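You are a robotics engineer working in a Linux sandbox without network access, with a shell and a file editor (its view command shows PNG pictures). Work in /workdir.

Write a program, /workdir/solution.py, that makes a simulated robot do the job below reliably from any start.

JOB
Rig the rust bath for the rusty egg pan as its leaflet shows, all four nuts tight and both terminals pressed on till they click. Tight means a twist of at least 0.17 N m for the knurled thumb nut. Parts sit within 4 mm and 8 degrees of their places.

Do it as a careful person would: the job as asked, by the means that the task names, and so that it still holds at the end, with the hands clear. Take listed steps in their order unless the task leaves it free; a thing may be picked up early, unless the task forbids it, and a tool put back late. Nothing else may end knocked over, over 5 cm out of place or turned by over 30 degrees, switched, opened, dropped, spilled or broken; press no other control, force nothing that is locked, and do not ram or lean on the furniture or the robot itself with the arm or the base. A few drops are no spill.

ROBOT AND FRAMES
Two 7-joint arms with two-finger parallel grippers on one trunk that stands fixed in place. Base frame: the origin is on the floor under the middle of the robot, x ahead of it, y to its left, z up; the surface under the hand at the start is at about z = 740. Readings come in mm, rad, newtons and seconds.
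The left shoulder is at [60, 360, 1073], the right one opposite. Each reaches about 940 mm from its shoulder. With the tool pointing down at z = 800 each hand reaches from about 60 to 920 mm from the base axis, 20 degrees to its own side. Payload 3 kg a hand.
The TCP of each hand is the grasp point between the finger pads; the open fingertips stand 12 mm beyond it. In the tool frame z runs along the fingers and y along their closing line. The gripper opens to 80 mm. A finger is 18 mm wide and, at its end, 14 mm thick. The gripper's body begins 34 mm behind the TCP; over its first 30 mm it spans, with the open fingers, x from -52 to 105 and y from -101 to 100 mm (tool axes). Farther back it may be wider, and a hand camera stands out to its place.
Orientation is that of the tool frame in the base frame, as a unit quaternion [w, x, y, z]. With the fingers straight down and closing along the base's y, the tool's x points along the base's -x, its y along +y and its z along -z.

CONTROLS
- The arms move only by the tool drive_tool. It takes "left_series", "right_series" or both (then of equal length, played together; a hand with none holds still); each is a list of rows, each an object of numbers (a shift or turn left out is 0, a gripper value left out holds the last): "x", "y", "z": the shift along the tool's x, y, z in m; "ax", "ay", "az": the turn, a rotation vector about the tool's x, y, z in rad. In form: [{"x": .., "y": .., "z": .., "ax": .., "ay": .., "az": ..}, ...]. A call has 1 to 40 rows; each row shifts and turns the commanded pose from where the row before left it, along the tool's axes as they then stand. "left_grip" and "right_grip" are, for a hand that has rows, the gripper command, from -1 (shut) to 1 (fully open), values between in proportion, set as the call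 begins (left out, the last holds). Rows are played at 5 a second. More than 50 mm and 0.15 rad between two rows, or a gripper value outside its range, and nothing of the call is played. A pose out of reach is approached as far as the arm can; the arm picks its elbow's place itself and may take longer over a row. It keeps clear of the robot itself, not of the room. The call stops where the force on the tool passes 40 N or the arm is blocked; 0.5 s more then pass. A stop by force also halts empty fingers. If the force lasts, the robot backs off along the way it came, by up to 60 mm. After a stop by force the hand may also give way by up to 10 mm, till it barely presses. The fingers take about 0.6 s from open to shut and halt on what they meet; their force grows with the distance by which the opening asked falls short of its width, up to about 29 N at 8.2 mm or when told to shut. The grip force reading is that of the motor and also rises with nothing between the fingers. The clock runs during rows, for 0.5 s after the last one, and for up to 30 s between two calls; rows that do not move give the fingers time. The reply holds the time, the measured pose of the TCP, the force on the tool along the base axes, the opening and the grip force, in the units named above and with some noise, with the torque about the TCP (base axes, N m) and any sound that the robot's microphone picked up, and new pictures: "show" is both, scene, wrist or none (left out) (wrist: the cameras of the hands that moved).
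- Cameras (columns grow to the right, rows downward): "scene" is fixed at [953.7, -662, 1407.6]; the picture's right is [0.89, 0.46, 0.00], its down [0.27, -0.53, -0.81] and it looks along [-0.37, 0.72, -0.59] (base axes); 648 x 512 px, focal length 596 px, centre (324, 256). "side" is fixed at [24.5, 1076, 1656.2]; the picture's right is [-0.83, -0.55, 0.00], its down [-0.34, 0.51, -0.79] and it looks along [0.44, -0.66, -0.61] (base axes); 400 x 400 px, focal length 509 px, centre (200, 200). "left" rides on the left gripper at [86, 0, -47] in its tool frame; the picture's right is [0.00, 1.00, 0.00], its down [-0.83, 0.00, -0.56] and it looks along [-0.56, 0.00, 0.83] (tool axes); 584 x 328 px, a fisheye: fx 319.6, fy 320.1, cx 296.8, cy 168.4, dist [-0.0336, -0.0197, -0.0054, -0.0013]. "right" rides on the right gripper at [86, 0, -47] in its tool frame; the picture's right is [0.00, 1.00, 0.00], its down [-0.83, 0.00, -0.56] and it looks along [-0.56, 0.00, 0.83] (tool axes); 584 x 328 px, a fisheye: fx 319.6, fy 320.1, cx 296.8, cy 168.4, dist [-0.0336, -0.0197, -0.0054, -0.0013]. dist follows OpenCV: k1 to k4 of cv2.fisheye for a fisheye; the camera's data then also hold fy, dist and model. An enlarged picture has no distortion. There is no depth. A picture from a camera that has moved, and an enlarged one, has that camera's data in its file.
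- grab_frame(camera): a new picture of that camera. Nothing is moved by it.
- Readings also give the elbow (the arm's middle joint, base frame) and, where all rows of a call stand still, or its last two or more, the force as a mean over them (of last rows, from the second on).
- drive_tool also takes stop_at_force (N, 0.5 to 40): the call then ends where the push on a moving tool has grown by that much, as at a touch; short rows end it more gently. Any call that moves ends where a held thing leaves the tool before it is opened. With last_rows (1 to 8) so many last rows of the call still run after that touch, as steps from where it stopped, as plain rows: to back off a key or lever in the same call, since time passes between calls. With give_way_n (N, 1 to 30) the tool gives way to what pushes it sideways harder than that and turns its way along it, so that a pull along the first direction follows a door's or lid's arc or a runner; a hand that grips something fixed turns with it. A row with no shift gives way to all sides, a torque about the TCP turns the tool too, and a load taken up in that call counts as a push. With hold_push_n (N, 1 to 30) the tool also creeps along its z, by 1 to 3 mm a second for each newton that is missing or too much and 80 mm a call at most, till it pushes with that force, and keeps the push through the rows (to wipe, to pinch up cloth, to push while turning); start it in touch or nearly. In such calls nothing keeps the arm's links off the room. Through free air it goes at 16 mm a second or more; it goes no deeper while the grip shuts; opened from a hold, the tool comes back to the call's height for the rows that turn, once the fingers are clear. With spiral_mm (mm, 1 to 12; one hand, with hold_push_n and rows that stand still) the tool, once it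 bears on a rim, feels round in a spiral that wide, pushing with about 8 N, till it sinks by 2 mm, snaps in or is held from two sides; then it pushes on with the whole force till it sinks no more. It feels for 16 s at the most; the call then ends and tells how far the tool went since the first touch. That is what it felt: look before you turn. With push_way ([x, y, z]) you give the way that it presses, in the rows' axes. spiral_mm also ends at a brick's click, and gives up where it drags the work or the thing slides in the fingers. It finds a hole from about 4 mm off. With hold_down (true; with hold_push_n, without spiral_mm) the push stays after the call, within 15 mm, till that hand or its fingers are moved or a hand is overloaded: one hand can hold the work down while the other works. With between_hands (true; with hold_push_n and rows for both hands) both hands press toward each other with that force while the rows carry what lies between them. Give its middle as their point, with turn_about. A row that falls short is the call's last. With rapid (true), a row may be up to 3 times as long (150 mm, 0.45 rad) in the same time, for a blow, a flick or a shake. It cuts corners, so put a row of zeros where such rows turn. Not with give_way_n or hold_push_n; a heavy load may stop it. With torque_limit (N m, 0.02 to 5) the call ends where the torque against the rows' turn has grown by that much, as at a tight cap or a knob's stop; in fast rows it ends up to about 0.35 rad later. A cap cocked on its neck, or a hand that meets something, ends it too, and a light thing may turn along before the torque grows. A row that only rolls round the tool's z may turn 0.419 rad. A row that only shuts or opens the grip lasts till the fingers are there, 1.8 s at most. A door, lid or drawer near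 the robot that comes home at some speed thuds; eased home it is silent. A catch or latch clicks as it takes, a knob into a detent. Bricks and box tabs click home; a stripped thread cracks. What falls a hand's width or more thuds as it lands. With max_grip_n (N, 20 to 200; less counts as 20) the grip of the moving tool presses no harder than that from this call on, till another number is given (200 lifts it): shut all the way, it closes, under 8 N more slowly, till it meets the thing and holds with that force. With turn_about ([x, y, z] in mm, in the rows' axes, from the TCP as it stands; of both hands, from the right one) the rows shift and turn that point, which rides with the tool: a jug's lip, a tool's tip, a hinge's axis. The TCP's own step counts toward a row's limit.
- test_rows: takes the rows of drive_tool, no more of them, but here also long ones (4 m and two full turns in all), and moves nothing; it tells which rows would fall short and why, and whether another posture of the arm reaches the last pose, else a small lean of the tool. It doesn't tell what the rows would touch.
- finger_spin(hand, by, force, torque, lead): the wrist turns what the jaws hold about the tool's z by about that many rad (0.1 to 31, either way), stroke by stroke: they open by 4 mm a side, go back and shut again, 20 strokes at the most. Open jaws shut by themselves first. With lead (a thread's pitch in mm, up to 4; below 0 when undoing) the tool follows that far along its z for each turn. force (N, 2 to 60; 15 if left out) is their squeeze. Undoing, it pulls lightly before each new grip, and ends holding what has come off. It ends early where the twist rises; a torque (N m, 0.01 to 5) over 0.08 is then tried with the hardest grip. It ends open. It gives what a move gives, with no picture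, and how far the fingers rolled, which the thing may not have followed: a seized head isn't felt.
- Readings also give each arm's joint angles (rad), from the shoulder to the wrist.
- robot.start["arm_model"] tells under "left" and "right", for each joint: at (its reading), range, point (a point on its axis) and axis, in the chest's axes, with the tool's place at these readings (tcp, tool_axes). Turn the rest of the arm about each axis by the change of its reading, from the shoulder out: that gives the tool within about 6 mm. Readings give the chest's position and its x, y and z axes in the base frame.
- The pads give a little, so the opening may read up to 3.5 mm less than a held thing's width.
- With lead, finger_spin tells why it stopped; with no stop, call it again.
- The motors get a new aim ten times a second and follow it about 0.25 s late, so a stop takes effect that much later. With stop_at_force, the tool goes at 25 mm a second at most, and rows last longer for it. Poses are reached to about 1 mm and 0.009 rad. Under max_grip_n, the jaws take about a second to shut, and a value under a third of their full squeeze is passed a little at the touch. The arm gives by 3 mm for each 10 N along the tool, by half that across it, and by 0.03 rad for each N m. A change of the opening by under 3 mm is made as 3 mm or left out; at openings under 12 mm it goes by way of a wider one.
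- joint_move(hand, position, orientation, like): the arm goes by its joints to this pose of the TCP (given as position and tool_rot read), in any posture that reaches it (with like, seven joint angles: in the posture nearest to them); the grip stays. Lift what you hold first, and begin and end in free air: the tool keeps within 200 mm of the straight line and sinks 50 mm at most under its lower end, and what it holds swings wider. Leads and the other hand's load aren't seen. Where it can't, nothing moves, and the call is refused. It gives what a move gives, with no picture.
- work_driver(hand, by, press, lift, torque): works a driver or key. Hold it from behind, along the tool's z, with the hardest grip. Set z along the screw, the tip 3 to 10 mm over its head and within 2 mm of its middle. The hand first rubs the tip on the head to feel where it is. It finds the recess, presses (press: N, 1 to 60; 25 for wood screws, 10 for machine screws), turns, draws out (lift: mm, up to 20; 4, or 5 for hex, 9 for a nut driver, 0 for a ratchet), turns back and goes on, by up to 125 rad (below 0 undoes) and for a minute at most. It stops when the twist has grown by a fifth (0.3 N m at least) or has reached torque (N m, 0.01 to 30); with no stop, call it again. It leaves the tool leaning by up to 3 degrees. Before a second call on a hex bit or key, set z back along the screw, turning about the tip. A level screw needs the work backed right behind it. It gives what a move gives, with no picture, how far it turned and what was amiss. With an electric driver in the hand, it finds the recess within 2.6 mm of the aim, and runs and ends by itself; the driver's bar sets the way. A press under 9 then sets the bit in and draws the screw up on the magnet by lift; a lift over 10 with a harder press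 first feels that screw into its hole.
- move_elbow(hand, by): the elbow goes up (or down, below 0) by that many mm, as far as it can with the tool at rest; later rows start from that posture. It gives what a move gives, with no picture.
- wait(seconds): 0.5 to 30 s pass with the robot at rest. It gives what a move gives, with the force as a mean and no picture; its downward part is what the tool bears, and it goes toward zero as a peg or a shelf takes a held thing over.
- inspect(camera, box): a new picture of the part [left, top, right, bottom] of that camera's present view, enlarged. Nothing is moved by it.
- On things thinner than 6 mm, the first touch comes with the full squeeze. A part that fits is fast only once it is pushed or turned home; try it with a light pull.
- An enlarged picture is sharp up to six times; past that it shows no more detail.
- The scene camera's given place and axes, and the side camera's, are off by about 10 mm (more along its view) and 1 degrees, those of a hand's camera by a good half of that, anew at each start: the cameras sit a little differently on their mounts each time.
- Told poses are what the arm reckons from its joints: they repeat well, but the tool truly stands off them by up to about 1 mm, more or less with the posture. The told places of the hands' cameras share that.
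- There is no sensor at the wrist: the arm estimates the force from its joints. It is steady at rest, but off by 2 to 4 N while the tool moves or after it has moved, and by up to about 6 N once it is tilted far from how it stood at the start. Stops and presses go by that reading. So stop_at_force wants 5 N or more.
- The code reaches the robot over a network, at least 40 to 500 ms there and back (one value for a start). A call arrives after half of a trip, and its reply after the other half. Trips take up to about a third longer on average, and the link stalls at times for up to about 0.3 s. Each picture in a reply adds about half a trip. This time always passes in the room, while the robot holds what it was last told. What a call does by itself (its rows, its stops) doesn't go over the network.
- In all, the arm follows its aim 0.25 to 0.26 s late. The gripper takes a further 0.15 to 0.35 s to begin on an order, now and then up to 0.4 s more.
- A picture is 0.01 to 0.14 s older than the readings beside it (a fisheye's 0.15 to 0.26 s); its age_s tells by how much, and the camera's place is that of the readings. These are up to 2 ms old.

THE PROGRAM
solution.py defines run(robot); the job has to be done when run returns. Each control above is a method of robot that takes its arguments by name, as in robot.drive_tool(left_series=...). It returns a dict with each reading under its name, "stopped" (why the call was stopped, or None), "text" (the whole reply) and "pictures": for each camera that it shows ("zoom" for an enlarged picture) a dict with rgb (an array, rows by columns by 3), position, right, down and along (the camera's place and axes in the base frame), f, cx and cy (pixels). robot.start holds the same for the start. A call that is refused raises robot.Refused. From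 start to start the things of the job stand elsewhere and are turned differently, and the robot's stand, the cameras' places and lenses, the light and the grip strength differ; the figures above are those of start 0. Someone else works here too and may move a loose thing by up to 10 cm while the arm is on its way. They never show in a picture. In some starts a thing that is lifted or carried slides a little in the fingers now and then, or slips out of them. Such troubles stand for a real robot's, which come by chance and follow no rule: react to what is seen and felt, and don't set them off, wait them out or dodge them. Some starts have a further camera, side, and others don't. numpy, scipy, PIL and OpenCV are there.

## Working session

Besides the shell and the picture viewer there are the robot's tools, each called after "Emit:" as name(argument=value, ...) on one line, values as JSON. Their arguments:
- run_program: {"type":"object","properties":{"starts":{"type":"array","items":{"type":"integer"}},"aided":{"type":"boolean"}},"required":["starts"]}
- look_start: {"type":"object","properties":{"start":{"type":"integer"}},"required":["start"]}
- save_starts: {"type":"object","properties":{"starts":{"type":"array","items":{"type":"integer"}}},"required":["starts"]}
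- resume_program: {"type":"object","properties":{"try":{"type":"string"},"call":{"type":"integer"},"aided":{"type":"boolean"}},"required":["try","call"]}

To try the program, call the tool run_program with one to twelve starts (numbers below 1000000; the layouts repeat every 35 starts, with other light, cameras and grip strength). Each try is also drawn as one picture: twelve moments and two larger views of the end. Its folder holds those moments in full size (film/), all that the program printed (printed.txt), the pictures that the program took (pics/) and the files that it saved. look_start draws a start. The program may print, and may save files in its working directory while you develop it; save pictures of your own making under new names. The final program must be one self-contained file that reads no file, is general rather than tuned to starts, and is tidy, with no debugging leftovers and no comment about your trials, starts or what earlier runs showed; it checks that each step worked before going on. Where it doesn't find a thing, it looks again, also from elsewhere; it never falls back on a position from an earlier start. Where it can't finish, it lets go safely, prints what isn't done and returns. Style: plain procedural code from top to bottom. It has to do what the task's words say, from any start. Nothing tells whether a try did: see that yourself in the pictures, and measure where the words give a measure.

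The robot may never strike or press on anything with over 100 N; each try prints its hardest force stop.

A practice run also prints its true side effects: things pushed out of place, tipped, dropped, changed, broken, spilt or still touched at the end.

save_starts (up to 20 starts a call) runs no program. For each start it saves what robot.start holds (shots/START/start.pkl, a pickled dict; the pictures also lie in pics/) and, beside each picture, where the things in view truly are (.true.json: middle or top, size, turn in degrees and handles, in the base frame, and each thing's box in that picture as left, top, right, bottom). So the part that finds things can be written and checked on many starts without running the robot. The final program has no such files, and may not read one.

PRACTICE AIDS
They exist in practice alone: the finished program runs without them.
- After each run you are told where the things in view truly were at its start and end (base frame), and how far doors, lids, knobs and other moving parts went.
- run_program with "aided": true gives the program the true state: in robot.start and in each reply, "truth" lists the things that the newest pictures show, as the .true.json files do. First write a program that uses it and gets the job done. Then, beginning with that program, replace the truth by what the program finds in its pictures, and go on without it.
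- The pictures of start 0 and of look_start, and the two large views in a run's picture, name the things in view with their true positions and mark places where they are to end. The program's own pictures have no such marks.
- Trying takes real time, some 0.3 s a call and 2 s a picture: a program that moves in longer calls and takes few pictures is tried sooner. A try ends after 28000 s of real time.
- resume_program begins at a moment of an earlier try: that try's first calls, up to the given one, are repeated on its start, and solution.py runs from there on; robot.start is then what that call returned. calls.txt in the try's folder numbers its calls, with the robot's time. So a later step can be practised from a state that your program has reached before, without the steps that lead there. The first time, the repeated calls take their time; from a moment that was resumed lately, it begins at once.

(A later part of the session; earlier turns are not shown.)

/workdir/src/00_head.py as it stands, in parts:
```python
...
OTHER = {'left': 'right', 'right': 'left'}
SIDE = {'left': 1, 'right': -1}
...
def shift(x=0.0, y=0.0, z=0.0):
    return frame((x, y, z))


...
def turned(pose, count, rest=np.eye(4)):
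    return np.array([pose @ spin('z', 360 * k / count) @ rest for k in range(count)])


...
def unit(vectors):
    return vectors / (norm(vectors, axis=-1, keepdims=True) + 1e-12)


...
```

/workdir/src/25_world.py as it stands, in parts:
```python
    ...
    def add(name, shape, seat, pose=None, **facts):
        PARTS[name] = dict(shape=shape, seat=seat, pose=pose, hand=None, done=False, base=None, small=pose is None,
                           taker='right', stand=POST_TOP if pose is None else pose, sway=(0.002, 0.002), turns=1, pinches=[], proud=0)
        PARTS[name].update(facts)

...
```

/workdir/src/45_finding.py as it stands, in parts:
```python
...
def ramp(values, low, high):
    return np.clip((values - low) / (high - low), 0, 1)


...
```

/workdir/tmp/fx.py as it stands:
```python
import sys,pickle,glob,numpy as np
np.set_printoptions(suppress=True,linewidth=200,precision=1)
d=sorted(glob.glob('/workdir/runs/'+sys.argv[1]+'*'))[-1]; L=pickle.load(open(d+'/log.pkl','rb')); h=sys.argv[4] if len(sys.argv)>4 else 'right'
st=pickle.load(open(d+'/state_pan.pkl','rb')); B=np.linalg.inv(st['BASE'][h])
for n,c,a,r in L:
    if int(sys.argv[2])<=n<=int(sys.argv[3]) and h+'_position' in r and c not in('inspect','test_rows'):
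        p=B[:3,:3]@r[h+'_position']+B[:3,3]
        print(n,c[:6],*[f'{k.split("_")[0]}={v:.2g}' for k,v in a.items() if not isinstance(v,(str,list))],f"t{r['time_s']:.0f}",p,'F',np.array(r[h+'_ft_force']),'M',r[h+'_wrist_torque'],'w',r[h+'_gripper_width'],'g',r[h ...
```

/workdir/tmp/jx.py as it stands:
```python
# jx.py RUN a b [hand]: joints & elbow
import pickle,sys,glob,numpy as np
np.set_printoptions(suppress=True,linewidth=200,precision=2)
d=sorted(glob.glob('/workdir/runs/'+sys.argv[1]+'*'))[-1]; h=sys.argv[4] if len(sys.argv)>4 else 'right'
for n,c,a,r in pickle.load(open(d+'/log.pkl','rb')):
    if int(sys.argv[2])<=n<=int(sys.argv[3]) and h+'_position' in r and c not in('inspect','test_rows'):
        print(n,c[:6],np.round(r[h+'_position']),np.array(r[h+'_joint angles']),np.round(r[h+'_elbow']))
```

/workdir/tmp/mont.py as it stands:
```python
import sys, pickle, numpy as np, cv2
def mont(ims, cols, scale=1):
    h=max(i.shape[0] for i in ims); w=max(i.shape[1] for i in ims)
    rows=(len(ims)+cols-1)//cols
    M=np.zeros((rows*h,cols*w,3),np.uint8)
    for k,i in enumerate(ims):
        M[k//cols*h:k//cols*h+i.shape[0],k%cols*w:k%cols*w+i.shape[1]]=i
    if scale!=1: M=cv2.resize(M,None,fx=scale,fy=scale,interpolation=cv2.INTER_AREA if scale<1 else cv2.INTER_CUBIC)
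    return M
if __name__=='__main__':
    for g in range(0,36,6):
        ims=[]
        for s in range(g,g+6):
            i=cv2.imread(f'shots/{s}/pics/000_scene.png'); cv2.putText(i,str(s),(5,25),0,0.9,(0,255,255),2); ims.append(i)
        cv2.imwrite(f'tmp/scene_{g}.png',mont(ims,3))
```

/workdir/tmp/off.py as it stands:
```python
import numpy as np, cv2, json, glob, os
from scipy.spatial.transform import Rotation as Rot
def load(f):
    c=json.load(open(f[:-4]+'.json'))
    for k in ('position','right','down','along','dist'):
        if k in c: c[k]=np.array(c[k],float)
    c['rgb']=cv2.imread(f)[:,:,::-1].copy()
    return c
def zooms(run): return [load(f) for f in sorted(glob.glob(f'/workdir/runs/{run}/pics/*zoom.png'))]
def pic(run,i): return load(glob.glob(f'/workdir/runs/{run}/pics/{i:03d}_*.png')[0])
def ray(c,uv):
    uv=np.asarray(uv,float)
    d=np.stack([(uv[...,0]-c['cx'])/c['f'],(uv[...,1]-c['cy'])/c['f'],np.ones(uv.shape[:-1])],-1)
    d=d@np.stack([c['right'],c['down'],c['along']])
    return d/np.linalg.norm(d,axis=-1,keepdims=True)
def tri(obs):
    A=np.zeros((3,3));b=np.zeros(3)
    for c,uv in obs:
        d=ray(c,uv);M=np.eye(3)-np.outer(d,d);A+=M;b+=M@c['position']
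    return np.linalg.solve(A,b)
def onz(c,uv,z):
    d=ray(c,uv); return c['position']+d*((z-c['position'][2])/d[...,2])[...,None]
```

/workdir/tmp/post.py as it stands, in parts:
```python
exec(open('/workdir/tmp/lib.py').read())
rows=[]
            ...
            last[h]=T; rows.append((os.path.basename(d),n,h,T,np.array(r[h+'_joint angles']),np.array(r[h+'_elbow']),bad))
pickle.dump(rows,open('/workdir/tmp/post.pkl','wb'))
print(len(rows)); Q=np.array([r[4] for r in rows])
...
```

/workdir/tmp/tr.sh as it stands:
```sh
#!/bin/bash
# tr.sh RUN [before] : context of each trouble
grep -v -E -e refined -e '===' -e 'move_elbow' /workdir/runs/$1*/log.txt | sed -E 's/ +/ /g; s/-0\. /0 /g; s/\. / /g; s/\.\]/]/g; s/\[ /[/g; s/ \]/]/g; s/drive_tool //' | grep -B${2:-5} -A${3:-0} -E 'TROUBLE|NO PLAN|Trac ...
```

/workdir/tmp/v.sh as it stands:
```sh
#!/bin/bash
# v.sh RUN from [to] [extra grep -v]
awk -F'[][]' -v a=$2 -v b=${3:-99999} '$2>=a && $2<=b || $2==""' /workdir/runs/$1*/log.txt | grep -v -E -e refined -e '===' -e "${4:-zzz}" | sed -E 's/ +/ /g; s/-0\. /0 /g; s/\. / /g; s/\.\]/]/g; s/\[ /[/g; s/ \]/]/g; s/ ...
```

```bash
cd /workdir && cat > tmp/post2.py <<'EOF'
exec(open('/workdir/tmp/lib.py').read())
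rows=pickle.load(open('/workdir/tmp/post.pkl','rb'))
def easiest(shoulder, poses):
    wrists = poses[:, None] @ turned(shift(z=-207), 36, shift(x=-88))
    way = wrists[..., :3, 3] - shoulder
    reach, outward = norm(way, axis=-1), unit(way * [1, 1, 0])
    dip = np.arccos(np.minimum((reach + 47624 / reach) / 785.6, 1)) + 0.212 - np.arcsin(way[..., 2] / reach)
    forearm = outward * np.cos(dip)[..., None] - np.sin(dip)[..., None] * [0, 0, 1]
    x, sideways, z = np.einsum('pkij,pki->jpk', wrists[..., :3, :3], forearm)
    bend = np.arctan2(x, z)
    twist = np.arccos(np.clip((np.cross(outward, [0, 0, -1]) * wrists[..., :3, 1]).sum(-1), -1, 1))
    strain = (sideways / 0.25) ** 2 + (twist / 1.7) ** 4 + ramp(bend, 0.3, -0.1) * twist + 3 * ramp(bend, -0.1, -0.4)
    strain[(bend < -0.4) | (reach > 704) | (reach < 230)] = np.inf
    k = np.arange(len(poses)), strain.argmin(1)
    return strain[k], bend[k], twist[k], sideways[k], reach[k]
out_=[]
for h in OTHER:
    R=[r for r in rows if r[2]==h]; S=np.array([60,SIDE[h]*360,1073.])
    e=easiest(S,np.array([r[3] for r in R]))
    for r,*v in zip(R,*e):
        out_.append((r,v))
st=np.array([v[0] for r,v in out_]); Q=np.array([r[4] for r,v in out_]); bad=np.array([r[6] for r,v in out_]); ez=np.array([r[5][2] for r,v in out_])
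for a,b in ((0,.1),(.1,.3),(.3,.6),(.6,1),(1,1.5),(1.5,2),(2,3),(3,5),(5,1e9),(1e9,np.inf)):
    m=(st>=a)&(st<=b)
    if m.any(): print(a,b,m.sum(),'bad',bad[m].sum(),'|q5|>1.9',(abs(Q[m,4])>1.9).sum(),'>2.4',(abs(Q[m,4])>2.4).sum(),'|q2|>1.3',(abs(Q[m,1])>1.3).sum(),'median q6 err',np.round(np.median(abs(np.array([v[1] for r,v in out_])[m]-Q[m,5])),2))
seen=set()
for r,v in out_:
    if (v[0]>1 or abs(r[4][4])>1.9) and (r[0],r[1]//8) not in seen and not (r[0].endswith('54') and r[1]>280):
        seen.add((r[0],r[1]//8)); print(r[0][1:].replace('_start',':'),r[1],r[2][0],np.round(r[3][:3,3]).astype(int),np.round(r[3][:3,2],1),'q2,5,6',r[4][[1,4,5]],np.round(v[:4],1),'BAD' if r[6] else '')
EOF
python3 tmp/post2.py | sed 's/  */ /g' | cut -c1-130 | head -110
```

```text
0 0.1 44 bad 4 |q5|>1.9 25 >2.4 17 |q2|>1.3 7 median q6 err 0.28
0.1 0.3 57 bad 2 |q5|>1.9 28 >2.4 3 |q2|>1.3 11 median q6 err 0.51
0.3 0.6 100 bad 0 |q5|>1.9 22 >2.4 1 |q2|>1.3 8 median q6 err 0.2
0.6 1 113 bad 0 |q5|>1.9 5 >2.4 0 |q2|>1.3 8 median q6 err 0.17
1 1.5 73 bad 0 |q5|>1.9 0 >2.4 0 |q2|>1.3 5 median q6 err 0.1
1.5 2 83 bad 0 |q5|>1.9 0 >2.4 0 |q2|>1.3 2 median q6 err 0.09
2 3 259 bad 0 |q5|>1.9 0 >2.4 0 |q2|>1.3 8 median q6 err 0.06
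3 5 1114 bad 5 |q5|>1.9 11 >2.4 11 |q2|>1.3 7 median q6 err 0.13
5 1000000000.0 5848 bad 6 |q5|>1.9 4 >2.4 4 |q2|>1.3 21 median q6 err 0.08
1000000000.0 inf 109 bad 16 |q5|>1.9 0 >2.4 0 |q2|>1.3 9 median q6 err 2.95
23:0 1 l [ 544 326 1061] [ 0. -0. -1.] q2,5,6 [-0.17 0.02 1.02] [8.5 1. 2.6 0.4] 
23:0 8 l [ 580 153 1032] [ 0. 0.1 -1. ] q2,5,6 [ 0.07 -0.12 0.97] [ 7.8 0.9 2.6 -0.4] 
23:0 20 l [ 457 329 1136] [ 0.2 -0.4 -0.9] q2,5,6 [-0.62 0.31 1.03] [5.7 1.1 2.6 0.2] 
23:0 44 l [ 666 105 1018] [-0.2 0. -1. ] q2,5,6 [0.48 0.03 1.32] [8.8 1.3 2.7 0.4] 
23:0 48 l [707 151 870] [ 0. -0. -1.] q2,5,6 [ 0.64 -0.21 0.79] [ 7.7 0.7 2.5 -0.4] 
23:0 60 l [528 150 942] [-0. -0. -1.] q2,5,6 [ 0.09 -0.04 0.73] [7.3 0.6 2.4 0.4] 
23:0 64 l [ 720 106 1017] [-0.2 -0. -1. ] q2,5,6 [ 0.68 -0.02 1.44] [9. 1.5 2.7 0.4] 
23:0 75 l [594 150 887] [-0. -0. -1.] q2,5,6 [ 0.36 -0.21 0.68] [7. 0.6 2.5 0.4] 
23:0 80 l [593 150 942] [-0. -0. -1.] q2,5,6 [ 0.26 -0.14 0.8 ] [7.6 0.7 2.5 0.4] 
23:0 168 l [646 381 975] [-0.2 0. -1. ] q2,5,6 [ 0.32 -0.09 1.13] [ 8.7 1.1 2.7 -0.4] 
23:0 179 l [560 60 892] [-0. -0. -1.] q2,5,6 [ 0.43 -0.37 0.73] [7.1 0.6 2.5 0.4] 
23:0 184 l [559 60 946] [ 0. -0. -1.] q2,5,6 [ 0.33 -0.27 0.83] [ 7.7 0.7 2.6 -0.4] 
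23:0 196 l [ 470 214 1046] [ 0. 0.5 -0.8] q2,5,6 [-0.23 -0.34 1.25] [ 5.7 1.3 2.6 -0.2] 
23:0 202 l [ 721 362 1047] [ 0. 0.5 -0.8] q2,5,6 [ 0.52 -0.89 1.42] [ 5.1 1.3 2.5 -0.2] 
23:0 304 l [ 471 213 1047] [ 0. 0.5 -0.8] q2,5,6 [-0.27 -0.29 1.24] [ 5.7 1.3 2.6 -0.2] 
23:0 313 l [ 471 364 1045] [ 0. 0.5 -0.8] q2,5,6 [-0.48 -0.25 1.01] [ 4.7 1.1 2.4 -0.2] 
23:0 382 l [463 382 915] [-0.2 0. -1. ] q2,5,6 [-0.11 0.1 0.81] [ 7.5 0.7 2.4 -0.5] 
23:0 384 l [479 406 808] [-0. -0.3 -1. ] q2,5,6 [0.3 0.22 0.36] [2.9 0.4 2. 0.3] 
23:0 393 l [535 197 910] [ 0.3 -0. -1. ] q2,5,6 [-0.38 0.73 0.34] [ 3.5 0.2 1.9 -0.3] 
23:0 402 l [511 381 915] [-0.2 0. -1. ] q2,5,6 [-0.26 0.31 0.88] [ 7.7 0.7 2.5 -0.5] 
23:0 408 l [527 406 818] [-0. -0.3 -1. ] q2,5,6 [-0.51 1.06 0.78] [3.5 0.5 2.1 0.3] 
23:0 418 l [535 17 963] [ 0.3 0. -1. ] q2,5,6 [-0.24 -0.01 0.54] [ 5. 0.5 2.3 -0.3] 
23:0 424 l [576 406 808] [ 0. -0.3 -1. ] q2,5,6 [-0.6 1.05 0.82] [3.9 0.5 2.1 0.3] 
23:0 433 l [618 130 912] [ 0. -0.3 -1. ] q2,5,6 [-0.56 0.94 0.92] [5. 0.6 2.3 0.3] 
23:0 442 l [608 381 924] [-0.2 0. -1. ] q2,5,6 [-0.8 0.8 1.22] [ 8.2 0.9 2.7 -0.4] 
23:0 448 l [623 405 818] [-0. -0.3 -1. ] q2,5,6 [-0.76 1.11 0.98] [4.5 0.6 2.3 0.3] 
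23:0 458 l [503 131 967] [-0. -0.3 -1. ] q2,5,6 [-0.34 0.81 0.85] [5.1 0.6 2.2 0.4] 
23:30 1 l [ 458 297 1043] [ 0. 0. -1.] q2,5,6 [-0.41 0.04 0.98] [ 8.4 0.9 2.7 -0.4] 
23:30 8 l [ 586 250 1032] [ 0. 0.1 -1. ] q2,5,6 [ 0. -0.1 0.93] [ 7.7 0.9 2.6 -0.4] 
23:30 20 l [ 456 429 1136] [ 0.2 -0.4 -0.9] q2,5,6 [-0.58 0.23 1.12] [5.9 1.2 2.6 0.1] 
23:30 44 l [ 665 206 1018] [-0.2 0. -1. ] q2,5,6 [0.38 0.06 1.28] [8.9 1.3 2.7 0.4] 
23:30 48 l [706 252 870] [ 0. -0. -1.] q2,5,6 [ 0.56 -0.11 0.73] [ 7.4 0.7 2.5 -0.4] 
23:30 60 l [527 251 942] [-0. -0. -1.] q2,5,6 [-0. 0.01 0.7 ] [7.1 0.6 2.4 0.4] 
23:30 64 l [ 720 206 1017] [-0.2 0. -1. ] q2,5,6 [0.56 0. 1.38] [9.1 1.4 2.7 0.4] 
23:30 75 l [592 250 888] [ 0. -0. -1.] q2,5,6 [ 0.28 -0.14 0.63] [6.7 0.5 2.3 0.5] 
23:30 80 l [593 251 942] [ 0. -0. -1.] q2,5,6 [ 0.17 -0.07 0.75] [7.4 0.7 2.5 0.4] 
23:30 88 l [576 21 973] [-0.2 0. -1. ] q2,5,6 [ 0.46 -0.17 1.15] [8.3 1.1 2.7 0.3] 
23:30 101 l [618 295 895] [ 0. -0. -1.] q2,5,6 [ 0.32 -0.21 0.67] [ 6.9 0.6 2.5 -0.4] 
23:30 106 l [618 296 948] [ 0. 0. -1.] q2,5,6 [ 0.21 -0.13 0.78] [7.6 0.7 2.6 0.4] 
23:30 114 l [577 -34 975] [-0.2 0. -1. ] q2,5,6 [ 0.58 -0.25 1.2 ] [8.4 1.2 2.6 0.4] 
23:30 120 l [595 -33 923] [-0. 0. -1.] q2,5,6 [ 0.6 -0.41 0.94] [ 8.1 0.9 2.7 -0.4] 
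23:30 132 l [503 295 953] [ 0. 0. -1.] q2,5,6 [-0.13 0.08 0.71] [ 7.1 0.6 2.5 -0.4] 
23:30 136 l [ 456 429 1136] [ 0.2 -0.4 -0.9] q2,5,6 [-0.53 0.38 1.17] [5.9 1.2 2.6 0.1] 
23:30 180 l [645 481 975] [-0.2 0. -1. ] q2,5,6 [ 0.34 -0.02 1.14] [ 8.6 1.1 2.7 -0.4] 
23:30 184 l [686 436 782] [ 0. -0. -1.] q2,5,6 [ 0.69 -0.19 0.58] [ 6.4 0.5 2.4 -0.4] 
23:30 196 l [561 159 946] [ 0. -0. -1.] q2,5,6 [ 0.15 -0.08 0.75] [7.4 0.7 2.5 0.4] 
23:30 208 l [ 470 313 1046] [-0. 0.5 -0.8] q2,5,6 [-0.31 -0.43 1.15] [ 5.1 1.2 2.5 -0.1] 
23:30 217 l [ 470 463 1046] [ 0. 0.5 -0.8] q2,5,6 [-0.38 -0.52 0.94] [ 4.1 1. 2.3 -0.2] 
23:30 365 l [461 481 916] [-0.2 0. -1. ] q2,5,6 [-0.04 -0.05 0.81] [ 7.3 0.8 2.6 -0.3] 
23:30 369 l [479 506 774] [ 0. -0.3 -1. ] q2,5,6 [0.4 0.32 0.4 ] [3.2 0.4 2. 0.3] 
23:30 376 l [534 296 909] [ 0.3 0. -1. ] q2,5,6 [ 0.03 -0.21 0.23] [ 3.9 0. 1.7 -0.3] 
23:30 385 l [510 482 915] [-0.2 0. -1. ] q2,5,6 [ 0.1 -0.12 0.86] [ 7.5 0.8 2.6 -0.3] 
23:30 392 l [536 116 932] [ 0.3 -0. -1. ] q2,5,6 [ 0.14 -0.5 0.43] [ 4. 0.3 2.1 -0.3] 
23:30 401 l [537 115 965] [ 0.3 0. -1. ] q2,5,6 [ 0.04 -0.34 0.49] [ 4.6 0.4 2.1 -0.4] 
23:30 409 l [575 505 773] [ 0. -0.3 -1. ] q2,5,6 [ 0.63 -0.14 0.52] [4.2 0.5 2.1 0.3] 
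23:30 416 l [618 230 912] [ 0. -0.3 -1. ] q2,5,6 [ 0.41 -0.05 0.65] [5. 0.7 2.3 0.3] 
23:30 425 l [606 482 923] [-0.2 0. -1. ] q2,5,6 [ 0.34 -0.22 1. ] [ 8.1 0.9 2.7 -0.3] 
23:30 432 l [502 231 935] [-0. -0.3 -1. ] q2,5,6 [-0.17 0.66 0.72] [4.6 0.6 2.3 0.3] 
23:30 441 l [504 230 969] [-0. -0.3 -1. ] q2,5,6 [-0.28 0.7 0.85] [5.3 0.7 2.5 0.2] 
23:30 492 l [ 701 -127 875] [-0. -0. -1.] q2,5,6 [ 1.22 -0.07 1.3 ] [ inf -1.4 0.4 0.3] 
23:30 496 l [ 699 -128 884] [-0. -0. -1.] q2,5,6 [ 1.18 -0.07 1.29] [ inf -1.4 0.4 0.3] 
23:30 507 l [618 296 981] [ 0. -0. -1.] q2,5,6 [ 0.15 -0.05 0.85] [7.9 0.8 2.5 0.4] 
23:30 594 l [ 692 -131 850] [ 0.7 0.3 -0.6] q2,5,6 [-1.08 -0.55 0.61] [1.8 0.8 2. 0. ] 
23:30 600 l [ 693 -131 900] [ 0.7 0.3 -0.6] q2,5,6 [-0.99 -0.53 0.64] [ 1.9 0.9 2. -0.1] 
23:30 673 l [ 470 312 1047] [-0. 0.5 -0.8] q2,5,6 [ 0.45 -0.83 1.44] [ 5.1 1.2 2.5 -0.1] 
23:30 682 l [ 470 464 1046] [ 0. 0.5 -0.8] q2,5,6 [ 0.61 -1.06 1.38] [ 4.1 1. 2.3 -0.2] 
23:30 836 l [ 546 220 1047] [ 0. -0. -1.] q2,5,6 [ 0.26 -0.28 1.02] [ 8.4 0.9 2.6 -0.4] 
23:30 842 l [ 469 313 1046] [-0. 0.5 -0.9] q2,5,6 [ 0.45 -0.83 1.44] [ 5.1 1.2 2.5 -0.1] 
23:30 848 l [ 720 464 1047] [-0. 0.5 -0.8] q2,5,6 [-0.59 -0.08 1.03] [ 4.7 1.2 2.5 -0.1] 
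23:30 869 l [ 501 335 1046] [-0.5 0.2 -0.8] q2,5,6 [-0.1 -0.06 1.59] [ 9. 1.6 2.9 -0.2] 
23:30 873 l [ 689 335 1046] [ 0.5 0.2 -0.8] q2,5,6 [-0.17 -0.23 0.33] [ 3.3 0.3 2. -0.3] 
23:30 880 l [ 501 484 1046] [-0.5 0.2 -0.8] q2,5,6 [-0.14 -0.16 1.53] [ 8. 1.6 2.7 -0.3] 
23:30 907 l [ 470 313 1046] [ 0. 0.5 -0.8] q2,5,6 [ 0.4 -0.79 1.4 ] [ 5. 1.2 2.5 -0.1] 
23:30 913 l [ 720 464 1046] [-0. 0.5 -0.8] q2,5,6 [-0.56 -0.13 1.04] [ 4.7 1.2 2.5 -0.1] 
23:30 934 l [ 501 334 1046] [-0.5 0.2 -0.8] q2,5,6 [-0.1 -0.06 1.6 ] [ 9. 1.6 2.9 -0.2] 
23:30 938 l [ 688 335 1047] [ 0.5 0.2 -0.8] q2,5,6 [-0.17 -0.25 0.34] [ 3.3 0.3 2. -0.3] 
23:30 945 l [ 501 486 1046] [-0.5 0.2 -0.8] q2,5,6 [-0.14 -0.16 1.53] [ 8.1 1.6 2.7 -0.3] 
23:30 972 l [ 471 313 1047] [-0. 0.5 -0.8] q2,5,6 [ 0.4 -0.79 1.4 ] [ 5.1 1.2 2.5 -0.1] 
23:30 978 l [ 720 464 1046] [-0. 0.5 -0.8] q2,5,6 [-0.56 -0.13 1.04] [ 4.7 1.2 2.5 -0.1] 
23:30 999 l [ 501 335 1046] [-0.5 0.2 -0.8] q2,5,6 [-0.1 -0.06 1.59] [ 9. 1.6 2.9 -0.2] 
23:30 1003 l [ 689 336 1046] [ 0.5 0.2 -0.8] q2,5,6 [-0.17 -0.25 0.34] [ 3.3 0.3 2. -0.3] 
23:30 1010 l [ 501 485 1046] [-0.5 0.2 -0.8] q2,5,6 [-0.14 -0.16 1.52] [ 8. 1.6 2.7 -0.3] 
24:35 1 l [ 560 293 1061] [-0. 0. -1.] q2,5,6 [-0.12 0.01 1.03] [ 8.5 1. 2.7 -0.4] 
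24:35 8 l [ 586 154 1032] [ 0. 0.1 -1. ] q2,5,6 [ 0.08 -0.11 0.98] [ 7.9 0.9 2.6 -0.4] 
24:35 20 l [ 454 326 1132] [ 0.2 -0.4 -0.9] q2,5,6 [-0.63 0.29 1.02] [5.7 1.1 2.5 0.2] 
24:35 44 l [ 665 106 1015] [-0.2 -0. -1. ] q2,5,6 [0.48 0.05 1.31] [8.8 1.3 2.7 0.4] 
24:35 48 l [707 149 868] [ 0. 0. -1.] q2,5,6 [ 0.65 -0.2 0.79] [ 7.6 0.7 2.5 -0.4] 
24:35 60 l [527 150 940] [-0. 0. -1.] q2,5,6 [ 0.09 -0.04 0.73] [7.3 0.6 2.4 0.4] 
24:35 64 l [ 719 107 1015] [-0.2 -0. -1. ] q2,5,6 [ 0.67 -0.01 1.43] [9. 1.4 2.7 0.4] 
24:35 75 l [592 149 885] [-0. 0. -1.] q2,5,6 [ 0.36 -0.21 0.68] [ 7. 0.5 2.4 -0.4] 
24:35 80 l [592 149 942] [ 0. 0. -1.] q2,5,6 [ 0.26 -0.14 0.8 ] [ 7.6 0.7 2.6 -0.4] 
24:35 168 l [642 381 973] [-0.2 -0. -1. ] q2,5,6 [ 0.3 -0.08 1.12] [ 8.6 1.1 2.7 -0.4] 
24:35 179 l [560 60 889] [ 0. 0. -1.] q2,5,6 [ 0.43 -0.38 0.72] [ 7.1 0.6 2.4 -0.5] 
24:35 184 l [560 60 945] [ 0. 0. -1.] q2,5,6 [ 0.33 -0.28 0.84] [ 7.7 0.7 2.6 -0.4] 
24:35 197 l [ 469 210 1044] [ 0. 0.5 -0.8] q2,5,6 [-0.21 -0.35 1.26] [ 5.7 1.3 2.6 -0.1] 
24:35 200 l [ 720 213 1043] [-0. 0.5 -0.8] q2,5,6 [ 0.66 -0.88 1.62] [ 5.6 1.5 2.6 -0. ] 
24:35 208 l [ 400 580 1100] [-0. -0. -1.] q2,5,6 [-0.47 0.13 1.15] [8.8 1.1 2.8 0.3] 
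24:40 1 l [ 583 228 1116] [ 0. -0. -1.] q2,5,6 [-0.06 0.01 1.18] [ 8.9 1.2 2.8 -0.3] 
24:40 8 l [ 532 190 1032] [ 0. 0.1 -1. ] q2,5,6 [-0.1 -0.12 0.93] [ 7.6 0.9 2.5 -0.4] 
24:40 20 l [ 408 377 1135] [ 0.2 -0.4 -0.9] q2,5,6 [-0.82 0.12 1.11] [5.9 1.2 2.5 0.2] Traceback (most recent call last):
  File "/workdir/tmp/post2.py", line 29, in <module>
    seen.add((r[0],r[1]//8)); print(r[0][1:].replace('_start',':'),r[1],r[2][0],np.round(r[3][:3,3]).astype(int),np.round(r[3][:3,2],1),'q2,5,6',r[4][[1,4,5]],np.round(v[:4],1),'BAD' if r[6] else '')
                              ~~~~~^^^^^^^^^^^^^^^^^^^^^^^^^^^^^^^^^^^^^^^^^^^^^^^^^^^^^^^^^^^^^^^^^^^^^^^^^^^^^^^^^^^^^^^^^^^^^^^^^^^^^^^^^^^^^^^^^^^^^^^^^^^^^^^^^^^^^^^^^^^^^^^^^^^^^^^^^^^^^^^^^^^^
BrokenPipeError: [Errno 32] Broken pipe
```

```bash
cd /workdir && sed -i 's/np.cross(outward, \[0, 0, -1\])/np.cross(outward, [0, 0, 1])/' tmp/post2.py && python3 tmp/post2.py | sed 's/  */ /g; s/-0\. /0 /g' | cut -c1-110 > tmp/o.txt; head -10 tmp/o.txt; wc -l tmp/o.txt; tail -n +11 tmp/o.txt | grep -v '^2[34]' | head -60
```

```text
0 0.1 6793 bad 2 |q5|>1.9 1 >2.4 1 |q2|>1.3 20 median q6 err 0.01
0.1 0.3 438 bad 0 |q5|>1.9 0 >2.4 0 |q2|>1.3 15 median q6 err 0.03
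0.3 0.6 92 bad 2 |q5|>1.9 2 >2.4 2 |q2|>1.3 7 median q6 err 0.11
0.6 1 112 bad 2 |q5|>1.9 5 >2.4 2 |q2|>1.3 7 median q6 err 0.16
1 1.5 89 bad 0 |q5|>1.9 8 >2.4 2 |q2|>1.3 5 median q6 err 0.13
1.5 2 34 bad 1 |q5|>1.9 16 >2.4 1 |q2|>1.3 3 median q6 err 0.18
2 3 74 bad 6 |q5|>1.9 35 >2.4 10 |q2|>1.3 12 median q6 err 0.44
3 5 50 bad 4 |q5|>1.9 20 >2.4 10 |q2|>1.3 3 median q6 err 0.46
5 1000000000.0 9 bad 0 |q5|>1.9 8 >2.4 8 |q2|>1.3 5 median q6 err 0.32
1000000000.0 inf 109 bad 16 |q5|>1.9 0 >2.4 0 |q2|>1.3 9 median q6 err 2.95
222 tmp/o.txt
25:38 316 l [ 701 282 1046] [-0.5 0.2 -0.8] q2,5,6 [ 0.95 -0.62 2.11] [ inf -2. 3. 0.2] 
25:39 231 l [358 426 922] [ 0. 0. -1.] q2,5,6 [-0.53 0.4 0.67] [ 1.4 0.5 0.5 -0.3] 
25:39 238 l [357 408 937] [ 0. 0 -1.] q2,5,6 [-0.58 0.3 0.72] [ 1.3 0.6 0.5 -0.3] 
25:39 305 l [323 277 908] [ 0. 0 -1.] q2,5,6 [-0.84 0.95 0.9 ] [ 4.5 0.2 1.2 -0.5] 
25:39 385 l [354 434 928] [ 0. 0. -1.] q2,5,6 [-0.69 0.71 0.82] [ 1.7 0.6 0.6 -0.3] 
25:39 457 l [340 288 909] [ 0. 0. -1.] q2,5,6 [-0.59 -0.58 0.68] [ 3.6 0.3 1.1 -0.5] 
25:39 611 l [323 279 910] [0 0. -1.] q2,5,6 [-0.81 -0.91 0.88] [4.2 0.3 1.1 0.5] 
25:39 751 l [323 282 899] [0 0 -1.] q2,5,6 [-0.83 1.01 0.89] [ 4.2 0.2 1.2 -0.5] 
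25:39 754 l [317 240 899] [ 0. 0. -1.] q2,5,6 [-1.09 1.21 1.14] [ 3.1 0.3 1. -0.4] 
25:39 910 l [356 426 925] [ 0. 0. -1.] q2,5,6 [-0.55 0.36 0.68] [ 1.4 0.6 0.5 -0.3] 
25:39 966 l [357 409 935] [ 0. 0. -1.] q2,5,6 [-0.59 0.34 0.72] [1.6 0.6 0.5 0.3] 
25:39 1047 l [335 287 902] [ 0. 0 -1.] q2,5,6 [-0.64 0.75 0.71] [ 3.3 0.3 1.1 -0.4] 
25:39 1050 l [314 249 903] [0 0. -1.] q2,5,6 [-0.91 1.06 0.97] [4.4 0.2 1.2 0.5] 
25:39 1057 l [316 243 928] [ 0. 0 -1.] q2,5,6 [-1.15 1.1 1.22] [4.6 0.3 1.1 0.5] 
25:42 445 l [314 212 893] [ 0. 0 -1.] q2,5,6 [ 0.55 -0.72 0.64] [ 2.4 0.3 0.9 -0.4] 
25:42 643 l [ 595 -184 873] [0.9 0.5 0. ] q2,5,6 [ 1.24 -1.91 1.77] [ 0.7 1.6 1.6 0 ] 
26:55 724 l [296 247 866] [ 0. 0. -1.] q2,5,6 [-1.38 1.5 1.39] [ 3.6 0. 1.5 -0.4] 
26:55 731 l [323 252 866] [0 0. -1.] q2,5,6 [-1.33 1.47 1.34] [ 2.3 0.2 1.1 -0.3] 
26:55 823 l [316 254 879] [ 0. 0. -1.] q2,5,6 [-1.04 1.28 1.07] [3.3 0.1 1.2 0.4] 
26:55 826 l [328 245 880] [0 -0.3 -1. ] q2,5,6 [-1.06 1.45 1.31] [1.4 0.4 1.2 0.3] 
26:55 909 l [307 253 872] [0 0. -1.] q2,5,6 [-1.01 1.3 1.04] [ 3.3 0.1 1.3 -0.4] 
26:55 912 l [319 245 874] [0 -0.3 -1. ] q2,5,6 [-1.03 1.47 1.27] [1.3 0.4 1.2 0.3] 
26:55 1003 l [302 248 867] [ 0. 0 -1.] q2,5,6 [-1.14 1.39 1.16] [ 3.7 0. 1.5 -0.4] 
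26:55 1010 l [316 240 866] [-0.1 -0.3 -1. ] q2,5,6 [-0.44 1.14 0.66] [1.1 0.4 1.3 0.2] 
26:57 303 l [ 700 284 1046] [-0.5 0.2 -0.8] q2,5,6 [ 0.92 -0.55 2.09] [ inf -2. 3. 0.2] 
26:57 443 l [ 701 284 1046] [-0.5 0.2 -0.8] q2,5,6 [ 0.82 -0.24 2.01] [ inf -2. 3. 0.2] 
25:35 11 r [ 588 97 1034] [-0.5 0 -0.9] q2,5,6 [1.09 0.09 2.01] [ inf -2. 2.6 0.5] BAD
25:35 96 r [ 618 195 1011] [0 0. -1.] q2,5,6 [ 0.99 -0.16 1.46] [ inf -1.5 2.4 0.7] 
25:35 105 r [618 196 949] [ 0. 0. -1.] q2,5,6 [ 0.98 -0.15 1.29] [ inf -1.4 2.4 0.7] 
25:35 251 r [ 696 -238 940] [ 0.3 0.9 0 ] q2,5,6 [0.82 1.4 0.99] [ 1.3 1.4 1.8 0 ] 
25:35 258 r [ 696 -238 893] [ 0.3 0.9 0 ] q2,5,6 [0.92 1.37 0.98] [1.2 1.5 1.8 0. ] 
25:35 388 r [618 196 929] [0 0 -1.] q2,5,6 [ 1.06 -0.45 1.32] [ inf -1.4 3.1 0.1] 
25:36 278 r [407 -76 883] [ 0.2 0.6 -0.8] q2,5,6 [0.04 2.06 0.36] [1.7 0.3 1.8 0.2] 
25:36 281 r [407 -77 774] [ 0.2 0.6 -0.8] q2,5,6 [0.39 2.34 0.58] [3.1 0.5 2.1 0.2] 
25:36 632 r [ 621 48 1046] [0 -0.5 -0.8] q2,5,6 [ 0.84 -0.37 1.81] [ inf -2. 2.4 -0.7] 
25:37 219 r [ 672 -4 1045] [0 -0.5 -0.8] q2,5,6 [ 0.88 -0.35 1.78] [ inf -2. 2.3 -0.7] 
25:37 261 r [ 646 -240 912] [ 0.3 0.9 -0.2] q2,5,6 [0.48 1.72 1.3 ] [1. 1.3 1.7 0. ] 
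25:37 264 r [ 646 -240 841] [ 0.3 0.9 -0.2] q2,5,6 [0.65 1.74 1.31] [ 1.2 1.3 1.8 -0.1] 
25:37 516 r [ 421 -183 872] [ 0.5 0.2 -0.9] q2,5,6 [ 0.19 -2.2 0.15] [ 2.7 -0.1 1.5 -0.2] 
25:37 521 r [ 419 -183 813] [ 0.5 0.1 -0.9] q2,5,6 [ 0.82 -2.26 0.69] [ 4.1 0.1 2. -0.3] 
25:38 11 r [ 540 154 1036] [-0.5 0. -0.9] q2,5,6 [1.01 0.09 1.91] [ inf -2. 2.5 0.6] 
25:39 274 r [ 651 -73 1046] [-0.5 -0.2 -0.8] q2,5,6 [ 1.05 -0.31 2.19] [ inf -2. 3.1 0.1] 
25:39 320 r [ 310 -220 906] [0 0. -1.] q2,5,6 [-0.59 0.62 0.68] [3.1 0.3 1. 0.4] 
25:39 419 r [ 651 -72 1046] [-0.5 -0.2 -0.8] q2,5,6 [ 1.05 -0.27 2.19] [ inf -2. 3.1 0.1] 
25:39 465 r [ 320 -226 897] [ 0. 0 -1.] q2,5,6 [-0.54 0.63 0.62] [ 2.4 0.3 0.9 -0.4] 
25:39 564 r [ 651 -72 1047] [-0.5 -0.2 -0.8] q2,5,6 [ 1.03 -0.13 2.19] [ inf -2. 3.1 0.1] 
25:39 713 r [ 651 -72 1046] [-0.5 -0.2 -0.8] q2,5,6 [ 1.07 -0.43 2.2 ] [ inf -2. 3.1 0.1] 
25:39 860 r [ 651 -73 1046] [-0.5 -0.2 -0.8] q2,5,6 [1. 0.02 2.15] [ inf -2. 3.1 0.1] 
25:39 1016 r [ 652 -72 1046] [-0.5 -0.2 -0.8] q2,5,6 [1.01 0.01 2.16] [ inf -2. 3.1 0.1] 
25:41 229 r [ 622 47 1047] [0 -0.5 -0.8] q2,5,6 [ 0.84 -0.41 1.82] [ inf -2. 2.4 -0.7] 
25:41 531 r [ 323 -211 932] [0 0 -1.] q2,5,6 [-0.54 0.17 0.69] [ 1.3 0.6 0.5 -0.3] 
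25:42 536 r [406 -77 804] [ 0.3 0.2 -0.9] q2,5,6 [ 0.33 -0.02 -0.27] [ 1.7 -0.3 0. 0 ] 
25:42 668 r [409 -77 804] [ 0.3 0.2 -0.9] q2,5,6 [ 0.36 0.6 -0.28] [ 1.7 -0.3 0. 0. ] 
25:42 672 r [409 -78 813] [ 0.3 0.2 -0.9] q2,5,6 [ 0.33 0.6 -0.25] [ 1.4 -0.2 0. 0. ] 
25:44 374 r [ 359 -317 871] [0 0 -1.] q2,5,6 [-0.31 -0.34 0.42] [1.2 0.3 0.8 0.3] 
25:44 518 r [ 364 -238 877] [ 0.3 0. -0.9] q2,5,6 [-0.22 1.13 -0.05] [1.7 0. 1.5 0. ] 
25:44 521 r [ 365 -238 770] [ 0.3 0. -0.9] q2,5,6 [-0.84 2.24 0.49] [ 3.5 0.1 1.9 -0.3] 
25:45 230 r [ 720 -52 1047] [ 0. -0.5 -0.8] q2,5,6 [ 1. -0.55 1.85] [ inf -2. 2.2 -0.8] 
25:45 265 r [ 563 -336 769] [ 0.3 0. -0.9] q2,5,6 [ 0.54 0.58 -0.25] [ 1.4 -0.1 0.9 0.1] 
25:45 483 r [ 422 -228 793] [ 0.3 0 -0.9] q2,5,6 [ 0.38 -1.97 0.34] [ 2. 0.1 1.5 -0.2] 
```

```bash
cd /workdir && for s in 47 52 53 58 48; do echo "=== $s"; W=170 tmp/tr.sh 026_start$s 4 | grep -v "^--$"; done; grep -n "40 N\|passed" runs/026_start51/log.txt | cut -c1-250
```

```text
=== 47
[417] let go terminal link [-57.2 -0.2 148.7] [-0.3 0.1 0] lean 15 w 15.2 F [-0.5, -0.6, -1.2]
[421] fasten: terminal link q=0.54 [-57.2 0.2 148.9] [-0.1 0.2 -0.1] d=[0.8 0.2 -0.1] [-0.1 0.2 -0.1] [0 0.2 0.2] [0 0 0.1] [0 -0.1 0.3] [0 0 0]
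[421] --- advance nut 1 t 653.2
[429] search: nut 1 cover=0.89 q=0.93 heart=[-5.2 -161.2 10.4] axis=[0 0 1] from=[-4 -161 9]
[429] NO PLAN nut 1 False
[429] NO PLAN nut 1 True
[540] grasp: nut 4 q=0.86 [-121.3 -266.8 -0.2] [-0.1 -90 -0.1] d=[0 0 -0] [0 0 0]
[544] regauge: nut 4 q=0.67 [-120.9 -266.5 45.2] [0.2 -89.9 -0.1] d=[-0.1 0.1 0.1] [0 0 -0]
[544] SLID nut 4 [1 0.1 -0.1] [0 -5.1 0]
[545] > the right forearm leant on something, up to 14 N
[546] TROUBLE the right arm does not get to where it is wanted
=== 52
[538] PLAN nut 4 right size 25.6 [140 -335 72] pick [-140.1 -122 5.1] [-17.7 149.1 4.7] lean 30 60 3.0s
[541] grasp: nut 4 q=0.80 [-124.1 -118.3 0.5] [10.7 -89.5 10.7] d=[-0.2 -0.2 -0.1] [0 0 0.1]
[545] regauge: nut 4 q=0.67 [-123.1 -118.4 45.6] [10.5 -89.7 10.8] d=[-0.8 0 0.7] [0 -0.2 0]
[545] SLID nut 4 [0.1 -0.1 0.5] [0 -5.4 0]
[547] TROUBLE the right arm does not get to where it is wanted
=== 53
[87] --- advance anode 1 t 146.0
[92] check_rack: anode 1 q=0.62 [35.7 -184.8 0] [0.1 -0.4 0.2] d=[0.7 0.2 0] [0.1 -0.4 0.2]
[95] grasp: anode 1 q=0.69 [35.7 -185 -0.1] [0.1 -0.5 0.2] d=[0 -0.2 0] [0 -0.1 0]
[98] > stopped in row 4 (right hand): the held thing left the tool; the commanded pose is now the measured one
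[98] TROUBLE the anode 1 slipped out of the fingers
[271] search: thermometer cover=0.52 q=0.69 heart=[214.1 -382.2 11.4] axis=[-0.24 -0.97 0] from=[213 -385 11]
[273] PLAN thermometer right size 24 [-13 -165 12] pick [212 -383.5 21.1] [-103.2 130 -2.5] lean 14 10 0.9s
[276] grasp: thermometer q=0.90 [232.1 -309.4 11.4] [53.1 -81.5 66.4] d=[0.2 0.5 0] [0 0 0.1]
[279] > stopped in row 4 (right hand): the held thing left the tool; the commanded pose is now the measured one
[279] TROUBLE the thermometer slipped out of the fingers
[538] let go nut 3 [57.9 -89.6 154] [-0.1 -1.2 84.6] lean 1 w 37.4 F [-1.5, -0.3, 0.6]
[541] fasten: nut 3 q=0.81 [58 -90.1 152.9] [0 0 60] d=[-0.1 0 0.4] [0 0 -0] [0.4 0.6 0.5] [0 0 0]
[541] --- advance nut 4 t 1366.7
[550] search: nut 4 cover=0.58 q=0.96 heart=[96.1 -437.2 0] axis=[-0.07 1 0] from=[95 -436 1]
[550] NO PLAN nut 4 False
[552] PLAN nut 4 right size 25.6 [139 -335 72] pick [95.4 -428.5 3.7] [122.4 -114.1 19] lean 17 73 6.7s
[555] grasp: nut 4 q=0.96 [96.8 -446.7 0] [-72.4 67.1 72.1] d=[0 0 -0] [0 0 -0]
[556] > stopped in row 8 (right hand): touch
[556] TROUBLE the right hand was stopped on its way
[558] --- advance nut 4 t 1404.8
[567] search: nut 4 cover=0.57 q=0.97 heart=[95.9 -437.2 0] axis=[-0.07 1 0] from=[96 -437 0]
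[567] NO PLAN nut 4 False
=== 58
[340] refit: bridge q=0.73 [0.4 -0.7 120.6] [0.3 -0.2 0.1] d=[0.2 -0.2 0] [0 0 -0.1] [-0.5 0.1 -0.2] [0 0 -0]
[344] gauge: thermometer q=0.78 [0 -61.4 64.2] [-0.4 0.8 59.9] d=[0.3 0 -0.2] [0 1.1 0] [-0.3 -0.1 -0.3] [0 0 -0]
[344] let go thermometer [0.4 -61.3 64.5] [-0.4 0.8 60] lean 1 w 22.8 F [-1.2, 1.9, 6.1]
[347] fasten: thermometer q=0.35 [0 -59.3 64] [-0.2 0.2 60] d=[0.2 0.1 0] [-0.1 0.3 0] [-0.4 0 0.3] [0 0 -0]
[347] TROUBLE the thermometer does not sit fast on its seat
[730] search: black cap cover=0.00 q=0.00 heart=[-17.1 -205.3 13.1] axis=[0.87 0.5 0] from=[-17 -205 14]
[756] sightings black cap [-43 -148 14]
[756] sightings red cap [83 -238 12]
[763] search: black cap cover=0.66 q=0.87 heart=[-47.8 -149.1 8] axis=[0.53 -0.85 0] from=[-43 -148 14]
[763] NO PLAN black cap False
=== 48
[462] --- advance nut 2 t 827.6
[470] search: nut 2 cover=0.91 q=0.92 heart=[-33 -294.8 10.1] axis=[0 0 1] from=[-35 -296 5]
[472] PLAN nut 2 right size 25.5 seat pick [-33 -294.8 16.1] [-69.3 166.1 0] lean 0 0 0.3s
[475] grasp: nut 2 q=0.02 [-33 -294.8 0.6] [0 0 45.3] d=[0 0 0] [0 0 -0]
[475] TROUBLE the nut 2 is no longer where it was
73:[197]   > drive_tool stopped in row 1 (left hand): the force on the tool passed its limit at 40 N (the readings are from after the stop); the commanded pose is now the measured one
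```

```bash
cd /workdir && W=210 tmp/v.sh 026_start51 186 204; python3 tmp/fx.py 026_start51 190 200 left; python3 tmp/jx.py 026_start47 538 548; python3 tmp/jx.py 026_start52 543 549;  W=170 tmp/v.sh 026_start47 429 447; grep -h "leant\|struck\|knock" runs/02[456]*/log.txt | cut -c1-150
```

```text
[188] regauge: bridge q=0.96 [126.5 275.1 58.7] [-0.4 0 0] d=[-0.2 0.2 0.2] [0 -0.2 0.1]
[191] gauge: bridge q=0.75 [0.8 0.3 213] [0.2 0 0] d=[0.3 0.1 -0.2] [0 0.4 0.1] [0.2 0.3 0.3] [0 0 -0] [-0.5 0.4 0.1] [0 0 0]
[191] refit: pan q=0.46 [-0.9 -0.1 16.8] [-0.1 0.2 0] d=[-0.1 0 0] [0 -0.1 0] [0.2 0.3 0.3] [0 0 -0] [-0.5 0.4 0.1] [0 0 0]
[194] > stopped in row 5 (left hand): touch
[196] gauge: bridge q=0.81 [0.2 -0.4 120.9] [0.7 0 0] d=[0 0 -0.2] [0 0.7 0] [0.2 0.1 0.2] [0 0 -0] [-0.5 0.3 0.1] [0 0 0]
[196] let go bridge [-0.1 -0.4 120.7] [0.7 0 0] lean 0 w 31.3 F [-1.6, 0.6, 2.8]
[197] > stopped in row 1 (left hand): the force on the tool passed its limit at 40 N (the readings are from after the stop); the commanded pose is now the measured one
[200] fasten: bridge q=0.86 [0.3 -0.7 120] [0 -0.3 0] d=[0.3 -0.7 0] [0 -0.3 0] [0.2 0.4 0.2] [0 0 0] [-0.5 0 0.6] [0 0 0.1]
192 drive_ t343 [ -0.3 -45.  212. ] F [-2.5  1.6  0.2] M [-0.27, -0.23, 0.11] w 31.3 g 30.3  
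193 drive_ stop=8 t348 [  0.5 -45.8 139.1] F [-1.6 -0.3  2.1] M [-0.14, -0.17, 0.13] w 31.3 g 30.2  
194 drive_ stop=8 t350 [ -0.2 -45.8 135.9] F [-1.6  0.6  2.8] M [-0.08, -0.09, 0.16] w 31.3 g 30.2 stopped in row 5 (left hand): the force on the too 
197 drive_ left=-0.05 t353 [ -0.2 -45.9 136.5] F [-2.8  1.1  4.1] M [-0.25, -0.19, 0.11] w 36.5 g 0.1 stopped in row 1 (left hand): the force on the too 
198 drive_ t355 [ -0.3 -46.  195.9] F [-1.9 -0.7  0.4] M [-0.01, -0.23, 0.04] w 35.1 g 0.1  
538 drive_ [ 372. -111.  870.] [-0.59 -0.97  1.82  2.75  1.66  0.41 -0.2 ] [-121. -142. 1235.]
539 drive_ [ 372. -111.  794.] [-0.76 -1.12  2.08  2.63  2.01  0.43 -0.38] [-109. -100. 1176.]
541 drive_ [ 372. -111.  758.] [-0.8  -1.21  2.16  2.57  2.14  0.46 -0.42] [-110.  -89. 1141.]
542 drive_ [ 372. -111.  759.] [-0.8  -1.21  2.16  2.57  2.14  0.46 -0.42] [-110.  -89. 1141.]
543 drive_ [ 372. -112.  804.] [-0.74 -1.1   2.05  2.65  1.98  0.43 -0.38] [-112. -105. 1184.]
545 drive_ [ 654. -173.  894.] [-2.08 -1.36  2.07  1.04  0.14  1.86 -1.06] [ 277. -118. 1101.]
546 move_e [ 653. -173.  892.] [-2.34 -1.12  2.66  1.03 -0.35  1.9  -0.81] [ 308. -160. 1145.]
547 drive_ [ 653. -172.  931.] [-2.22 -1.12  2.44  1.05 -0.22  1.9  -0.92] [ 291. -144. 1154.]
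548 drive_ [ 372. -112.  891.] [-1.45  0.22  2.04  2.77 -1.38  0.42  1.83] [ 137. -383. 1390.]
543 drive_ [419. -68. 757.] [ 1.65  0.87 -0.91  2.6  -0.52 -0.55  1.35] [ 104.  -82. 1238.]
544 drive_ [419. -68. 802.] [ 1.71  0.69 -1.01  2.67 -0.57 -0.45  1.29] [  97. -117. 1288.]
546 drive_ [ 701. -274.  929.] [ 0.82  1.14 -0.78  1.11 -0.24  1.74 -1.02] [ 315. -172. 1152.]
547 move_e [ 701. -275.  929.] [ 0.53  1.01 -0.25  1.07 -0.64  1.86 -0.84] [ 338. -221. 1174.]
548 drive_ [ 701. -274.  971.] [ 0.54  0.95 -0.26  1.07 -0.65  1.9  -0.89] [ 331. -222. 1192.]
549 drive_ [418. -67. 929.] [ 0.65 -0.07 -0.04  2.68 -0.89  0.2   1.22] [ 110. -327. 1394.]
[429] search: nut 1 cover=0.89 q=0.93 heart=[-5.2 -161.2 10.4] axis=[0 0 1] from=[-4 -161 9]
[429] NO PLAN nut 1 False
[429] NO PLAN nut 1 True
[430] DRAG nut 1 [-11.5 -157.9 30.3] [-88.2 125.9 23.6] lean 30 [-36.37 -21 0]
[434] > stopped in row 8 (right hand): touch
[436] --- advance nut 1 t 703.6
[444] search: nut 1 cover=0.94 q=0.86 heart=[-41.9 -181.4 10.2] axis=[0 0 1] from=[-42 -182 10]
[447] PLAN nut 1 left size 25.5 seat pick [-41.9 -181.4 16.2] [-133 121.2 0] lean 0 0 0.6s
[242]   > drive_tool the right wrist leant on something, up to 27 N | stopped in row 4 (right hand): the arm was blocked (hand on something outside); 
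[245]   > drive_tool the right wrist leant on something, up to 40 N | hardest press of base, trunk or arm so far: 40 N | stopped in row 4 (right hand)
[246]   > drive_tool the right wrist leant on something, up to 13 N | hardest press of base, trunk or arm so far: 40 N
[248]   > drive_tool the right wrist leant on something, up to 33 N | hardest press of base, trunk or arm so far: 40 N | stopped in row 3 (right hand)
[251]   > drive_tool the right wrist leant on something, up to 54 N | hardest press of base, trunk or arm so far: 41 N | stopped in row 4 (right hand)
[252]   > drive_tool the right wrist leant on something, up to 15 N | hardest press of base, trunk or arm so far: 41 N
[254]   > drive_tool the right wrist leant on something, up to 41 N | hardest press of base, trunk or arm so far: 41 N | stopped in row 4 (right hand)
[257]   > drive_tool the right wrist leant on something, up to 49 N | hardest press of base, trunk or arm so far: 41 N | stopped in row 3 (right hand)
[260]   > drive_tool the right wrist leant on something, up to 38 N | hardest press of base, trunk or arm so far: 41 N | stopped in row 4 (right hand)
[261]   > drive_tool the right wrist leant on something, up to 7 N | hardest press of base, trunk or arm so far: 41 N
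[263]   > drive_tool the right wrist leant on something, up to 42 N | hardest press of base, trunk or arm so far: 41 N | stopped in row 4 (right hand)
[264]   > drive_tool the right wrist leant on something, up to 11 N | hardest press of base, trunk or arm so far: 41 N
[266]   > drive_tool the right wrist leant on something, up to 43 N | hardest press of base, trunk or arm so far: 41 N | stopped in row 4 (right hand)
[269]   > drive_tool the right wrist leant on something, up to 23 N | hardest press of base, trunk or arm so far: 41 N | stopped in row 4 (right hand)
[272]   > drive_tool the right wrist leant on something, up to 37 N | hardest press of base, trunk or arm so far: 41 N | stopped in row 4 (right hand)
[273]   > drive_tool the right wrist leant on something, up to 17 N | hardest press of base, trunk or arm so far: 41 N
[545]   > drive_tool the right forearm leant on something, up to 14 N
[883]   > drive_tool the right forearm leant on something, up to 10 N
[884]   > drive_tool the right forearm leant on something, up to 45 N | stopped in row 5 (right hand): the arm was blocked (forearm on something outsi
[885]   > drive_tool the right forearm leant on something, up to 5 N
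[886]   > drive_tool the right forearm leant on something, up to 5 N
```

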